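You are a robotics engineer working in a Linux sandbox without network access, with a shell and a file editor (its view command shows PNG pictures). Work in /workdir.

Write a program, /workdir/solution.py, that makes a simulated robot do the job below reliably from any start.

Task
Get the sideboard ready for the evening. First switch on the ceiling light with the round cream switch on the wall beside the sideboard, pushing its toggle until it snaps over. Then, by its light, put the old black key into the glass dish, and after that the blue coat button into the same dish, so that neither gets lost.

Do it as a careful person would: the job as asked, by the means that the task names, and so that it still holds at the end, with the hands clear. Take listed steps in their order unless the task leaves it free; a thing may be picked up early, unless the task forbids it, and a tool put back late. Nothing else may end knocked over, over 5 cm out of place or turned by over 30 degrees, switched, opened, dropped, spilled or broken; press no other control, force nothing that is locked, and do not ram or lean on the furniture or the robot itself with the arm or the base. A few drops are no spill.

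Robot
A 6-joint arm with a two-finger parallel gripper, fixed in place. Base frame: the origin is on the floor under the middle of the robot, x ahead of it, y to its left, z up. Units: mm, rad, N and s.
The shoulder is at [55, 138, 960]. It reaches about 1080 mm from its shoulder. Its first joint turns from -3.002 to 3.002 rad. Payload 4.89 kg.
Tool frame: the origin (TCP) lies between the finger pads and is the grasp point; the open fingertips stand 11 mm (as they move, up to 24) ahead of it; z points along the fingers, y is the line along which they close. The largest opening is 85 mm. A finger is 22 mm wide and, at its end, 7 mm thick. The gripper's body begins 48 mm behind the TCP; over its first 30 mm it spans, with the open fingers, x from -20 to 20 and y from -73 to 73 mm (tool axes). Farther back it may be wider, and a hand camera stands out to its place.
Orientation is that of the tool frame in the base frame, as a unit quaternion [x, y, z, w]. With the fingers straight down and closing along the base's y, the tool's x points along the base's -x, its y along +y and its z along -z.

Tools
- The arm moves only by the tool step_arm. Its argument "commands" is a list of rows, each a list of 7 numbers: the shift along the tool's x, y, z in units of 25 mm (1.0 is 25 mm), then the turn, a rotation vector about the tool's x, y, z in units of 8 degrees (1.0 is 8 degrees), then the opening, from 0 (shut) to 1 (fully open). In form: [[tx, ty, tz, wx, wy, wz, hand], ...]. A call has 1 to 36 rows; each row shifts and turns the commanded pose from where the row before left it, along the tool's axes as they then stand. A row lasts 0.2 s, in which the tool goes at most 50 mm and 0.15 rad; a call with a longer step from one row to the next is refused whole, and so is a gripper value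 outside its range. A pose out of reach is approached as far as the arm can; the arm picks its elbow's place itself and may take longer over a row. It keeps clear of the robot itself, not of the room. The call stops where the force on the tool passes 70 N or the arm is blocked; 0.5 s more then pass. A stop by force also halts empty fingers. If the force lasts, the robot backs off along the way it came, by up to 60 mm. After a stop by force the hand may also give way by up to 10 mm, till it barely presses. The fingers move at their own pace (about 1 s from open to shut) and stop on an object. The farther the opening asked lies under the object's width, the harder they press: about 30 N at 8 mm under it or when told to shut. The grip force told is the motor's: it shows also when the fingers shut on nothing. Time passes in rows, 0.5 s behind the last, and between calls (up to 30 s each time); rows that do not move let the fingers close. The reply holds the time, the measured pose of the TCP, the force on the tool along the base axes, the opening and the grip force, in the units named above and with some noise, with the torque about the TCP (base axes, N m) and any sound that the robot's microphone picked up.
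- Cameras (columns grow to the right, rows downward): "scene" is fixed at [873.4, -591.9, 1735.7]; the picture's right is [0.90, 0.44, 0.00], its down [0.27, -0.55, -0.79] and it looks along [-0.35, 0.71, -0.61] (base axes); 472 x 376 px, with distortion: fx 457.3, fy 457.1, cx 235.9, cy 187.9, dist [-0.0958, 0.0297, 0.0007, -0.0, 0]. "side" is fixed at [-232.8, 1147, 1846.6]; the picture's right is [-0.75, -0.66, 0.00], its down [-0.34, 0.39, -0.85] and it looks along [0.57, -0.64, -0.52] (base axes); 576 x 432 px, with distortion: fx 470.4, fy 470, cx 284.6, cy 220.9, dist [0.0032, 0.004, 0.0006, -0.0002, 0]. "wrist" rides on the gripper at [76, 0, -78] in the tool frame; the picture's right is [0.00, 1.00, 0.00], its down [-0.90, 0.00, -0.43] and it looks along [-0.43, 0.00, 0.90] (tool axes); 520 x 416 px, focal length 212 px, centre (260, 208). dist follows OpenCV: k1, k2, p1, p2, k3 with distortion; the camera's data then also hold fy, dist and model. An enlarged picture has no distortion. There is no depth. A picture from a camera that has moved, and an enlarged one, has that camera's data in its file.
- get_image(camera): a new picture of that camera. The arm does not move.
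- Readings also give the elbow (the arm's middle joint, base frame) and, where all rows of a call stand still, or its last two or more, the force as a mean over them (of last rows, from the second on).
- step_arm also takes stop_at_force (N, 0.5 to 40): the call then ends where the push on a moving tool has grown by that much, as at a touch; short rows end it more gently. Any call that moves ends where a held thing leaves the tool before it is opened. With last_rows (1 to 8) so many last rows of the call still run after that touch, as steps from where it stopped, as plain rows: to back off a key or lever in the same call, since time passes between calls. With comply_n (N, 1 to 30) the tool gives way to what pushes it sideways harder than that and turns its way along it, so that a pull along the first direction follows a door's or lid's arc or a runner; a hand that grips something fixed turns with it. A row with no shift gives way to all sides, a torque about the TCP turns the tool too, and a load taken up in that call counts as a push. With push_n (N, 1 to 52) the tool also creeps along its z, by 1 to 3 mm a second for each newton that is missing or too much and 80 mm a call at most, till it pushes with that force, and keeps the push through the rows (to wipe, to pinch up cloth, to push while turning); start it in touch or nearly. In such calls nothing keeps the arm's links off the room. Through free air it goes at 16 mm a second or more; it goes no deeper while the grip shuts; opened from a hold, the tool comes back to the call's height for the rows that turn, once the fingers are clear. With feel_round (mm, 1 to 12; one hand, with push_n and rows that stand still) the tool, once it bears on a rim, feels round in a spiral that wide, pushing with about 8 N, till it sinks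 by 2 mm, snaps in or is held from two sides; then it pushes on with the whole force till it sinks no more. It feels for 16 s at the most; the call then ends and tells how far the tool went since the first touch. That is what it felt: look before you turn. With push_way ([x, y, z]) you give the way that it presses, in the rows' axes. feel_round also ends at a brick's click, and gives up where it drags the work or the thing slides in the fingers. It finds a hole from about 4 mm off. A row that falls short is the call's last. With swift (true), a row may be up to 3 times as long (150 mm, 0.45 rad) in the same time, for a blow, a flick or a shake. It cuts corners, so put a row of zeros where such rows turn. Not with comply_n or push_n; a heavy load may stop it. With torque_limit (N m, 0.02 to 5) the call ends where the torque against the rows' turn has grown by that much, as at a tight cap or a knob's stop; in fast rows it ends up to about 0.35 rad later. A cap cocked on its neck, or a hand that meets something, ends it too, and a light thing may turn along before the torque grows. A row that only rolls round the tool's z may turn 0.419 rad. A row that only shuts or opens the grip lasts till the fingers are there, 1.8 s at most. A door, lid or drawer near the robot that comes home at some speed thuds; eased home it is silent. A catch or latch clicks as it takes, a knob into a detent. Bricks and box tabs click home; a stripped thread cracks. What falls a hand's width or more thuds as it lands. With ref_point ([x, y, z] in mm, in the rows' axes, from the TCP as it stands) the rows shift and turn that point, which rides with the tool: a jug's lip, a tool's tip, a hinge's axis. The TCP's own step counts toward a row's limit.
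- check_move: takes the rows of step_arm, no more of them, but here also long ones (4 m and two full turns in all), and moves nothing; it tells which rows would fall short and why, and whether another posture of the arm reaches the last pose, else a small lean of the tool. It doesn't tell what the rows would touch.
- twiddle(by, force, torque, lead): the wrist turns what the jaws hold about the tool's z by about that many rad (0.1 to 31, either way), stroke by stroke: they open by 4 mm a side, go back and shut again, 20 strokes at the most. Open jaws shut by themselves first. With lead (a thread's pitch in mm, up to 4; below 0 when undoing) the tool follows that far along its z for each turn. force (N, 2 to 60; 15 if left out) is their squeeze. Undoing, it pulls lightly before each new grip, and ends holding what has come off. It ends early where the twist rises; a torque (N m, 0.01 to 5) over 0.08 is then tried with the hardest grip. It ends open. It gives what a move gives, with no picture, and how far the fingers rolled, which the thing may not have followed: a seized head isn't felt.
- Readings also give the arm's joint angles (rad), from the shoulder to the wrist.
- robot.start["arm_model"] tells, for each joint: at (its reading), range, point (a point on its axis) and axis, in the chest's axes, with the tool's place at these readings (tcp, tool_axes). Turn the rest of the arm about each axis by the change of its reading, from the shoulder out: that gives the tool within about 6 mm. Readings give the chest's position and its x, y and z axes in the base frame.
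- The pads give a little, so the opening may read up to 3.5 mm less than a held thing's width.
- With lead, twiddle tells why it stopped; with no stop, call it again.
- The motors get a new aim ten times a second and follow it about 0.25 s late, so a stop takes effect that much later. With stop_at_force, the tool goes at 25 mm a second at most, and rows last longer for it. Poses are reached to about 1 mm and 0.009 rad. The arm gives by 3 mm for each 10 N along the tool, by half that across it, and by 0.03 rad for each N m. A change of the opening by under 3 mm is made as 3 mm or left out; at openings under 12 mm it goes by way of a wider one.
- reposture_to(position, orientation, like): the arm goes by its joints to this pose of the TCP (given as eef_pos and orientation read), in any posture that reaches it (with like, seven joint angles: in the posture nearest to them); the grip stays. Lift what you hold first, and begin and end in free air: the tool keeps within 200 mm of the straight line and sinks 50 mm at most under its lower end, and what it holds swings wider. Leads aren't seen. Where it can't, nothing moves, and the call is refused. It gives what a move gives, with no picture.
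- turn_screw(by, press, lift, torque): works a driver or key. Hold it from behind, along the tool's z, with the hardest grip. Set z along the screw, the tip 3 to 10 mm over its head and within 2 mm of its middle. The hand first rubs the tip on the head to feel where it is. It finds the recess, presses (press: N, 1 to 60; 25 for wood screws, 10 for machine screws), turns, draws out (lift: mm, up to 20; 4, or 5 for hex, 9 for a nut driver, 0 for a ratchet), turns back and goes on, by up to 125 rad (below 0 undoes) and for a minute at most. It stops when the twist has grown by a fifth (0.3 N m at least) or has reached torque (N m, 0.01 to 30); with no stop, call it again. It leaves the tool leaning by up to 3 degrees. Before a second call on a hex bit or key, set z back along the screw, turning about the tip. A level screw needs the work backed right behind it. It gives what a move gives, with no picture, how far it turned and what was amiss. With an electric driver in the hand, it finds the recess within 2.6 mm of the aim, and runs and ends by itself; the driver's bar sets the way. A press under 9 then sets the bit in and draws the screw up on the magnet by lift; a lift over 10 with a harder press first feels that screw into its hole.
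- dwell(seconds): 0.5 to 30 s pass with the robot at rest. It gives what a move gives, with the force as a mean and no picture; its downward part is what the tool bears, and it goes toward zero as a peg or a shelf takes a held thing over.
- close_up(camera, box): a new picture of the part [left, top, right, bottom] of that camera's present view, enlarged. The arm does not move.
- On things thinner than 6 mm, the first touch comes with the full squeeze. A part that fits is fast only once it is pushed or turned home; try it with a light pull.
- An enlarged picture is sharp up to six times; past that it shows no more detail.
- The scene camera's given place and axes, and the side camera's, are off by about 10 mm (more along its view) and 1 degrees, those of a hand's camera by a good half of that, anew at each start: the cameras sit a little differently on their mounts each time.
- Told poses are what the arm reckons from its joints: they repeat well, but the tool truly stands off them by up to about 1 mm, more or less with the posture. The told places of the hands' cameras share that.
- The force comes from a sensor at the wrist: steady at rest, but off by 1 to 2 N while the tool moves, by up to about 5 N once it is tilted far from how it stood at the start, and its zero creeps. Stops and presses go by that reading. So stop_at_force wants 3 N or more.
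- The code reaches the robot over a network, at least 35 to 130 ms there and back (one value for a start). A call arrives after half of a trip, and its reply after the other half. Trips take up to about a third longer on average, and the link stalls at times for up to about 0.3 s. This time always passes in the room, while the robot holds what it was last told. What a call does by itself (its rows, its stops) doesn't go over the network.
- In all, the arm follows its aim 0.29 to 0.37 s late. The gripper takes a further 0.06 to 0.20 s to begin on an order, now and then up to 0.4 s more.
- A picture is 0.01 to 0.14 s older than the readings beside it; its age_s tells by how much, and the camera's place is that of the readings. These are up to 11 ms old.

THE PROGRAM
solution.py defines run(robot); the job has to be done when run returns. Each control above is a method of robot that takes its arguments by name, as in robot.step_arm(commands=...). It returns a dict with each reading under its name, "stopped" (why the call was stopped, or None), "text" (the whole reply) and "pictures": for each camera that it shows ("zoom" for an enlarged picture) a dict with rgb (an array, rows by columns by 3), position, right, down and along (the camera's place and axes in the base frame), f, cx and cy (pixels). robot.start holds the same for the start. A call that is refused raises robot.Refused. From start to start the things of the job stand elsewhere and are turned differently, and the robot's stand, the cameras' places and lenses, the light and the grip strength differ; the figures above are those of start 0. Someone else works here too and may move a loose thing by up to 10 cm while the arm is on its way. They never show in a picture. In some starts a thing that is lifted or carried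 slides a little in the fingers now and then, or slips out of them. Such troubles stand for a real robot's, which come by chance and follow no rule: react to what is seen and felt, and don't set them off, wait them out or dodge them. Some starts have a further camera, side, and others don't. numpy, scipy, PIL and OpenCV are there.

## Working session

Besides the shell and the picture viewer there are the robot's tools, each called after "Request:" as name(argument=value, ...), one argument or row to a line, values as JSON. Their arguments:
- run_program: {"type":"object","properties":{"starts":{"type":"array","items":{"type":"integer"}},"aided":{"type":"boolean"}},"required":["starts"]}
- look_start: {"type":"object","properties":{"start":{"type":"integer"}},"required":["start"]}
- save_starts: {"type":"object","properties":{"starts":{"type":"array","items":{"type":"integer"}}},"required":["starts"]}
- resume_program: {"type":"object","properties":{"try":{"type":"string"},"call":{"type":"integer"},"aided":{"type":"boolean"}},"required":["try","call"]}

Start 0 reads:
time: 0.0
eef_pos: [360.7, 144.1, 1394.0]
orientation: [0.0, 1.0, 0.0, 0.0]
contact_force: [0.0, 0.0, 0.0]
torque: [0.0, 0.0, 0.0]
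grip_width: 85.1
grip_force: 0.1
joint angles: [0.031, -0.209, 0.0, 1.054, 0.845, 1.571, 0.031]
elbow: [-28.0, 3.7, 1375.9]
chest position: [0.1, 0.1, 960.1]
chest axes: [[1.0, 0.0004, 0.0], [-0.0004, 1.0, 0.0], [0.0, 0.0, 1.0]]
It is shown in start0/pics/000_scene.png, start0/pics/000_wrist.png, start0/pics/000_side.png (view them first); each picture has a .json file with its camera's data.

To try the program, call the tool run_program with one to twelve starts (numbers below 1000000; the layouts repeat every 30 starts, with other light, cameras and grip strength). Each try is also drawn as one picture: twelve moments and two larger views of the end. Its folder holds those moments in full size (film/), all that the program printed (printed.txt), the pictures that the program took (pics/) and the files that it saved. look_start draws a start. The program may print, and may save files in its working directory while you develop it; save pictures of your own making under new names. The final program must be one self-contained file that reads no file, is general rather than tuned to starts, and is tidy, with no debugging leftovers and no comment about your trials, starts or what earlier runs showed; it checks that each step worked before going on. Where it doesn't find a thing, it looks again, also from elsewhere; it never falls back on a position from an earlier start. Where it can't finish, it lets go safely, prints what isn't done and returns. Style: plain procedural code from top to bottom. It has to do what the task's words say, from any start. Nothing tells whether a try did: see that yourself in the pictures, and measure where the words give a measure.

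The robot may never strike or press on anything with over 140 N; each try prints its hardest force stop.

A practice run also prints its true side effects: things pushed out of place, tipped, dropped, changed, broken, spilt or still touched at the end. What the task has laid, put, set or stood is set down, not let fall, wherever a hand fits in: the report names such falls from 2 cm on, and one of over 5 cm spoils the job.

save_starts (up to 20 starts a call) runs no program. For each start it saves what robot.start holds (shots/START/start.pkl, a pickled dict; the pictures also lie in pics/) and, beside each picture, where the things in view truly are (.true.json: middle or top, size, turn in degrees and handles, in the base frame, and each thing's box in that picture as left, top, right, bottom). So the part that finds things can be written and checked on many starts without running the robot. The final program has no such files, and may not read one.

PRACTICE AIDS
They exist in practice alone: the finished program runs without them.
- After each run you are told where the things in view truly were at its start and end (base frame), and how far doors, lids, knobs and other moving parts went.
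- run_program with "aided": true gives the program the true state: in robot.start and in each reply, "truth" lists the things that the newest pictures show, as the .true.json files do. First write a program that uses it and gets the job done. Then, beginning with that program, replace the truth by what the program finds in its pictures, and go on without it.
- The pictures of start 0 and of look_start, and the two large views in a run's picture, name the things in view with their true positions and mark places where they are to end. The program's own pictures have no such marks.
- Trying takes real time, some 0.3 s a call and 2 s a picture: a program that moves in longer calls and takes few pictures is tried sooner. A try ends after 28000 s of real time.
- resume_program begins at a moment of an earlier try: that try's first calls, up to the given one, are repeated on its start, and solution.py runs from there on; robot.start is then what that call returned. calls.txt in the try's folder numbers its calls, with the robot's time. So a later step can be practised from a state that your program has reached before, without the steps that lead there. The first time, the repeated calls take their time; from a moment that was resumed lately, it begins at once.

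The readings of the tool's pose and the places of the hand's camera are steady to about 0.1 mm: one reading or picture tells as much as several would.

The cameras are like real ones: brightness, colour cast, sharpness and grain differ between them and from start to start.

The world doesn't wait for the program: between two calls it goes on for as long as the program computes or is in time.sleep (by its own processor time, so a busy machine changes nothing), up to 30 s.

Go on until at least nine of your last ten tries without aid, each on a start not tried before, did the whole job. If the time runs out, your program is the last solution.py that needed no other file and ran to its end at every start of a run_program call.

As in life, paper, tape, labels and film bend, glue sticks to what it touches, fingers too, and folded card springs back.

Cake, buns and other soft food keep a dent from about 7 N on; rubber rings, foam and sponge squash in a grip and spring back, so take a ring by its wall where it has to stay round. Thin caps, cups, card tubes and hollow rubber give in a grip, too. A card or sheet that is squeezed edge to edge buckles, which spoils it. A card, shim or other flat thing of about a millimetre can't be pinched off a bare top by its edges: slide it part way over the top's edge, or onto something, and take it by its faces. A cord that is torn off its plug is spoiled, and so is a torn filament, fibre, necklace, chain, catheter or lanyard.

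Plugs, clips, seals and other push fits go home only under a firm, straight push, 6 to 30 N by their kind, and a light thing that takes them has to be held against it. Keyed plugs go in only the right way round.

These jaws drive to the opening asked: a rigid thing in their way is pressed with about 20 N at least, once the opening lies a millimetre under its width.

```bash
cd /workdir; ls -laR . | head -50; cat start0/pics/*.json; python3 -c "import cv2, numpy, scipy; print(cv2.__version__, numpy.__version__, scipy.__version__)"; nproc; free -g
```

```text
.:
total 16
drwxr-xr-x  4 agent agent 4096 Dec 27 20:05 .
drwxr-xr-x 22 root  root  4096 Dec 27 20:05 ..
drwxr-xr-x  2 agent agent 4096 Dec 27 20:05 pics
drwxr-xr-x  3 agent agent 4096 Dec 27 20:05 start0

./pics:
total 8
drwxr-xr-x 2 agent agent 4096 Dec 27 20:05 .
drwxr-xr-x 4 agent agent 4096 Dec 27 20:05 ..

./start0:
total 12
drwxr-xr-x 3 agent agent 4096 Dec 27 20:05 .
drwxr-xr-x 4 agent agent 4096 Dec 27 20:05 ..
drwxr-xr-x 2 agent agent 4096 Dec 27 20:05 pics

./start0/pics:
total 960
drwxr-xr-x 2 agent agent   4096 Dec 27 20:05 .
drwxr-xr-x 3 agent agent   4096 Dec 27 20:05 ..
-rw-r--r-- 1 agent agent    271 Jan  1  1970 000_scene.json
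-rw-r--r-- 1 agent agent 267612 Jan  1  1970 000_scene.png
-rw-r--r-- 1 agent agent    276 Jan  1  1970 000_side.json
-rw-r--r-- 1 agent agent 375139 Jan  1  1970 000_side.png
-rw-r--r-- 1 agent agent    193 Jan  1  1970 000_wrist.json
-rw-r--r-- 1 agent agent 312247 Jan  1  1970 000_wrist.png
{"position": [873.4, -591.9, 1735.7], "right": [0.8956, 0.4449, 0.0], "down": [0.2708, -0.5451, -0.7934], "along": [-0.353, 0.7106, -0.6087], "f": 457.3, "cx": 235.9, "cy": 187.9, "fy": 457.1, "dist": [-0.0958, 0.0297, 0.0007, -0.0, 0], "model": "radial", "age_s": 0.105}{"position": [-232.8, 1147.0, 1846.6], "right": [-0.7495, -0.6619, 0.0], "down": [-0.3438, 0.3893, -0.8545], "along": [0.5656, -0.6405, -0.5194], "f": 470.4, "cx": 284.6, "cy": 220.9, "fy": 470.0, "dist": [0.0032, 0.004, 0.0006, -0.0002, 0], "model": "radial", "age_s": 0.085}{"position": [284.7, 144.4, 1471.6], "right": [0.0013, 1.0, 0.0011], "down": [0.9026, -0.0017, 0.4305], "along": [0.4305, 0.0004, -0.9026], "f": 212.1, "cx": 260.0, "cy": 208.0, "age_s": 0.095}4.12.0 2.3.5 1.16.1
2
               total        used        free      shared  buff/cache   available
Mem:               3           0           3           0           0           3
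Swap:              0           0           0
```

View /workdir/start0/pics/000_scene.png

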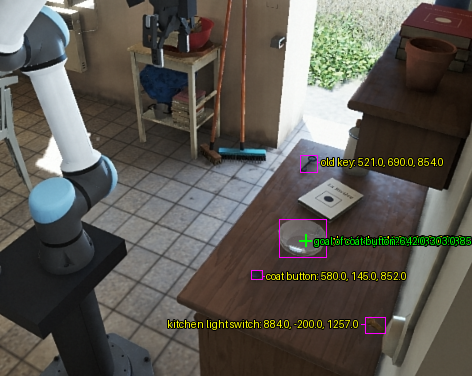

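View /workdir/start0/pics/000_wrist.png

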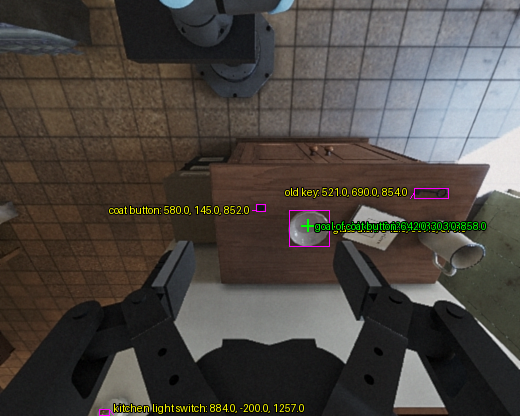

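View /workdir/start0/pics/000_side.png

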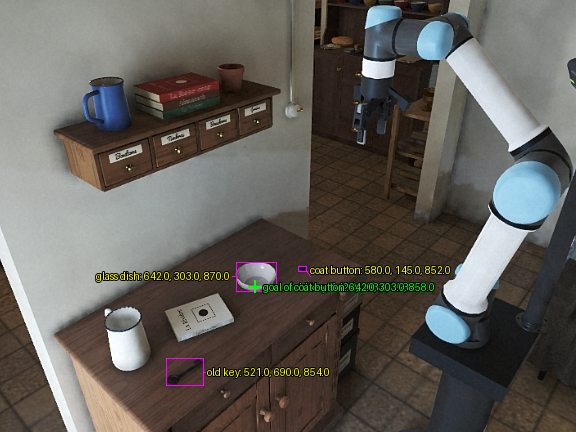

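Request:
save_starts(
  starts=[0,1,2,3,4,5,6,7,8,9,10,11,12,13,14,15,16,17,18,19],
)

```text
shots/0: start.pkl, pics/000_scene.true.json, pics/000_wrist.true.json, pics/000_side.true.json
shots/1: start.pkl, pics/000_scene.true.json, pics/000_wrist.true.json, pics/000_side.true.json
shots/2: start.pkl, pics/000_scene.true.json, pics/000_wrist.true.json, pics/000_side.true.json
shots/3: start.pkl, pics/000_scene.true.json, pics/000_wrist.true.json, pics/000_side.true.json
shots/4: start.pkl, pics/000_scene.true.json, pics/000_wrist.true.json, pics/000_side.true.json
shots/5: start.pkl, pics/000_scene.true.json, pics/000_wrist.true.json, pics/000_side.true.json
shots/6: start.pkl, pics/000_scene.true.json, pics/000_wrist.true.json, pics/000_side.true.json
shots/7: start.pkl, pics/000_scene.true.json, pics/000_wrist.true.json, pics/000_side.true.json
shots/8: start.pkl, pics/000_scene.true.json, pics/000_wrist.true.json, pics/000_side.true.json
shots/9: start.pkl, pics/000_scene.true.json, pics/000_wrist.true.json, pics/000_side.true.json
shots/10: start.pkl, pics/000_scene.true.json, pics/000_wrist.true.json, pics/000_side.true.json
shots/11: start.pkl, pics/000_scene.true.json, pics/000_wrist.true.json, pics/000_side.true.json
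shots/12: start.pkl, pics/000_scene.true.json, pics/000_wrist.true.json, pics/000_side.true.json
shots/13: start.pkl, pics/000_scene.true.json, pics/000_wrist.true.json, pics/000_side.true.json
shots/14: start.pkl, pics/000_scene.true.json, pics/000_wrist.true.json, pics/000_side.true.json
shots/15: start.pkl, pics/000_scene.true.json, pics/000_wrist.true.json, pics/000_side.true.json
shots/16: start.pkl, pics/000_scene.true.json, pics/000_wrist.true.json, pics/000_side.true.json
shots/17: start.pkl, pics/000_scene.true.json, pics/000_wrist.true.json, pics/000_side.true.json
shots/18: start.pkl, pics/000_scene.true.json, pics/000_wrist.true.json, pics/000_side.true.json
shots/19: start.pkl, pics/000_scene.true.json, pics/000_wrist.true.json, pics/000_side.true.json
```

```bash
cd /workdir; ls -R shots/0; for f in shots/0/pics/*.true.json; do echo $f; cat $f; echo; done; python3 -c "
import pickle
s=pickle.load(open('shots/0/start.pkl','rb'))
for k,v in s.items():
    if k=='pictures':
        for c,p in v.items(): print(c,{a:(b if a!='rgb' else b.shape) for a,b in p.items()})
    else: print(k,':',v)
"
```

```text
shots/0:
pics
start.pkl

shots/0/pics:
000_scene.json
000_scene.png
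000_scene.true.json
000_side.json
000_side.png
000_side.true.json
000_wrist.json
000_wrist.png
000_wrist.true.json
shots/0/pics/000_scene.true.json
{"time_s": 0.0, "things": [{"name": "kitchen light switch", "centre": [884.0, -200.0, 1257.0], "handles": [[881.0, -200.0, 1259.0]], "moves": "turns", "axis": [0.0, -1.0, 0.0], "pivot": [901.0, -200.0, 1250.0], "now": 0.0, "shut_open": [0.0, 48.0], "box": [365, 317, 385, 333]}, {"name": "old key", "centre": [521.0, 690.0, 854.0], "size": [107.0, 32.0, 9.0], "yaw": -97.0, "tilt": 0, "foot_top_z": [850.0, 859.0], "box": [300, 155, 317, 172]}, {"name": "glass dish", "centre": [642.0, 303.0, 870.0], "size": [132.0, 129.0, 41.0], "yaw": -77.0, "tilt": 0, "foot_top_z": [850.0, 891.0], "box": [279, 219, 326, 257]}, {"name": "coat button", "centre": [580.0, 145.0, 852.0], "size": [28.0, 28.0, 5.0], "yaw": 131.0, "tilt": 0, "foot_top_z": [850.0, 855.0], "box": [251, 270, 262, 279]}]}
shots/0/pics/000_side.true.json
{"time_s": 0.0, "things": [{"name": "kitchen light switch", "centre": [884.0, -200.0, 1257.0], "handles": [[881.0, -200.0, 1259.0]], "moves": "turns", "axis": [0.0, -1.0, 0.0], "pivot": [901.0, -200.0, 1250.0], "now": 0.0, "shut_open": [0.0, 48.0]}, {"name": "old key", "centre": [521.0, 690.0, 854.0], "size": [107.0, 32.0, 9.0], "yaw": -97.0, "tilt": 0, "foot_top_z": [850.0, 859.0], "box": [166, 358, 203, 385]}, {"name": "glass dish", "centre": [642.0, 303.0, 870.0], "size": [132.0, 129.0, 41.0], "yaw": -77.0, "tilt": 0, "foot_top_z": [850.0, 891.0], "box": [236, 262, 276, 291]}, {"name": "coat button", "centre": [580.0, 145.0, 852.0], "size": [28.0, 28.0, 5.0], "yaw": 131.0, "tilt": 0, "foot_top_z": [850.0, 855.0], "box": [298, 266, 306, 271]}]}
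shots/0/pics/000_wrist.true.json
{"time_s": 0.0, "things": [{"name": "kitchen light switch", "centre": [884.0, -200.0, 1257.0], "handles": [[881.0, -200.0, 1259.0]], "moves": "turns", "axis": [0.0, -1.0, 0.0], "pivot": [901.0, -200.0, 1250.0], "now": 0.0, "shut_open": [0.0, 48.0], "box": [99, 409, 109, 415]}, {"name": "old key", "centre": [521.0, 690.0, 854.0], "size": [107.0, 32.0, 9.0], "yaw": -97.0, "tilt": 0, "foot_top_z": [850.0, 859.0], "box": [414, 188, 448, 198]}, {"name": "glass dish", "centre": [642.0, 303.0, 870.0], "size": [132.0, 129.0, 41.0], "yaw": -77.0, "tilt": 0, "foot_top_z": [850.0, 891.0], "box": [289, 210, 329, 246]}, {"name": "coat button", "centre": [580.0, 145.0, 852.0], "size": [28.0, 28.0, 5.0], "yaw": 131.0, "tilt": 0, "foot_top_z": [850.0, 855.0], "box": [256, 204, 265, 211]}]}
stopped : None
text : time: 0.0
eef_pos: [360.7, 144.1, 1394.0]
orientation: [0.0, 1.0, 0.0, 0.0]
contact_force: [0.0, 0.0, 0.0]
torque: [0.0, 0.0, 0.0]
grip_width: 85.1
grip_force: 0.1
joint angles: [0.031, -0.209, 0.0, 1.054, 0.845, 1.571, 0.031]
elbow: [-28.0, 3.7, 1375.9]
chest position: [0.1, 0.1, 960.1]
chest axes: [[1.0, 0.0004, 0.0], [-0.0004, 1.0, 0.0], [0.0, 0.0, 1.0]]
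time : 0.0
eef_pos : [360.7, 144.1, 1394.0]
orientation : [0.0, 1.0, 0.0, 0.0]
contact_force : [0.0, 0.0, 0.0]
torque : [0.0, 0.0, 0.0]
grip_width : 85.1
grip_force : 0.1
joint angles : [0.031, -0.209, 0.0, 1.054, 0.845, 1.571, 0.031]
elbow : [-28.0, 3.7, 1375.9]
chest position : [0.1, 0.1, 960.1]
chest axes : [[1.0, 0.0004, 0.0], [-0.0004, 1.0, 0.0], [0.0, 0.0, 1.0]]
scene {'position': array([ 873.4, -591.9, 1735.7]), 'right': array([0.8956, 0.4449, 0.    ]), 'down': array([ 0.2708, -0.5451, -0.7934]), 'along': array([-0.353 ,  0.7106, -0.6087]), 'f': 457.3, 'cx': 235.9, 'cy': 187.9, 'fy': 457.1, 'dist': array([-0.0958,  0.0297,  0.0007, -0.    ,  0.    ]), 'model': 'radial', 'age_s': 0.105, 'rgb': (376, 472, 3)}
wrist {'position': array([ 284.7,  144.4, 1471.6]), 'right': array([0.0013, 1.    , 0.0011]), 'down': array([ 0.9026, -0.0017,  0.4305]), 'along': array([ 4.305e-01,  4.000e-04, -9.026e-01]), 'f': 212.1, 'cx': 260.0, 'cy': 208.0, 'age_s': 0.095, 'rgb': (416, 520, 3)}
side {'position': array([-232.8, 1147. , 1846.6]), 'right': array([-0.7495, -0.6619,  0.    ]), 'down': array([-0.3438,  0.3893, -0.8545]), 'along': array([ 0.5656, -0.6405, -0.5194]), 'f': 470.4, 'cx': 284.6, 'cy': 220.9, 'fy': 470.0, 'dist': array([ 0.0032,  0.004 ,  0.0006, -0.0002,  0.    ]), 'model': 'radial', 'age_s': 0.085, 'rgb': (432, 576, 3)}
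arm_model : {'at': [0.03211, -0.20892, 0.0, 1.054, 0.84526, 1.5701, 0.03176], 'range': [[-2.96706, 2.96706], [-1.65806, 1.95477], [0.0, 0.0], [0.03491, 2.86234], [-1.15192, 4.76475], [-2.96706, 2.96706], [-3.05433, 3.05433]], 'point': [[60.0, 0.0, 0.0], [55.6, 137.9, 0.0], [55.6, 137.9, 0.0], [-28.3, 4.2, 415.8], [264.7, 13.6, 675.9], [260.7, 140.5, 675.9], [360.6, 143.8, 575.9]], 'axis': [[0.0, 0.0, 1.0], [-0.032, 0.9995, 0.0], [0.0, 0.0, 0.0], [-0.032, 0.9995, 0.0], [0.032, -0.9995, 0.0], [-0.9995, -0.032, -0.0002], [0.0002, 0.0007, -1.0]], 'slides': [False, False, False, False, False, False, False], 'tcp': [360.7, 143.9, 433.9], 'tool_axes': [[-1.0, -0.0002, -0.0002], [-0.0002, 1.0, 0.0007], [0.0002, 0.0007, -1.0]]}
```

Request:
save_starts(
  starts=[20,21,22,23,24,25,26,27,28,29,30,31,32,33,34,35,36,37,38,39],
)

```text
shots/20: start.pkl, pics/000_scene.true.json, pics/000_wrist.true.json, pics/000_side.true.json
shots/21: start.pkl, pics/000_scene.true.json, pics/000_wrist.true.json, pics/000_side.true.json
shots/22: start.pkl, pics/000_scene.true.json, pics/000_wrist.true.json, pics/000_side.true.json
shots/23: start.pkl, pics/000_scene.true.json, pics/000_wrist.true.json, pics/000_side.true.json
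shots/24: start.pkl, pics/000_scene.true.json, pics/000_wrist.true.json, pics/000_side.true.json
shots/25: start.pkl, pics/000_scene.true.json, pics/000_wrist.true.json, pics/000_side.true.json
shots/26: start.pkl, pics/000_scene.true.json, pics/000_wrist.true.json, pics/000_side.true.json
shots/27: start.pkl, pics/000_scene.true.json, pics/000_wrist.true.json, pics/000_side.true.json
shots/28: start.pkl, pics/000_scene.true.json, pics/000_wrist.true.json, pics/000_side.true.json
shots/29: start.pkl, pics/000_scene.true.json, pics/000_wrist.true.json, pics/000_side.true.json
shots/30: start.pkl, pics/000_scene.true.json, pics/000_wrist.true.json, pics/000_side.true.json
shots/31: start.pkl, pics/000_scene.true.json, pics/000_wrist.true.json, pics/000_side.true.json
shots/32: start.pkl, pics/000_scene.true.json, pics/000_wrist.true.json, pics/000_side.true.json
shots/33: start.pkl, pics/000_scene.true.json, pics/000_wrist.true.json, pics/000_side.true.json
shots/34: start.pkl, pics/000_scene.true.json, pics/000_wrist.true.json, pics/000_side.true.json
shots/35: start.pkl, pics/000_scene.true.json, pics/000_wrist.true.json, pics/000_side.true.json
shots/36: start.pkl, pics/000_scene.true.json, pics/000_wrist.true.json, pics/000_side.true.json
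shots/37: start.pkl, pics/000_scene.true.json, pics/000_wrist.true.json, pics/000_side.true.json
shots/38: start.pkl, pics/000_scene.true.json, pics/000_wrist.true.json, pics/000_side.true.json
shots/39: start.pkl, pics/000_scene.true.json, pics/000_wrist.true.json, pics/000_side.true.json
```

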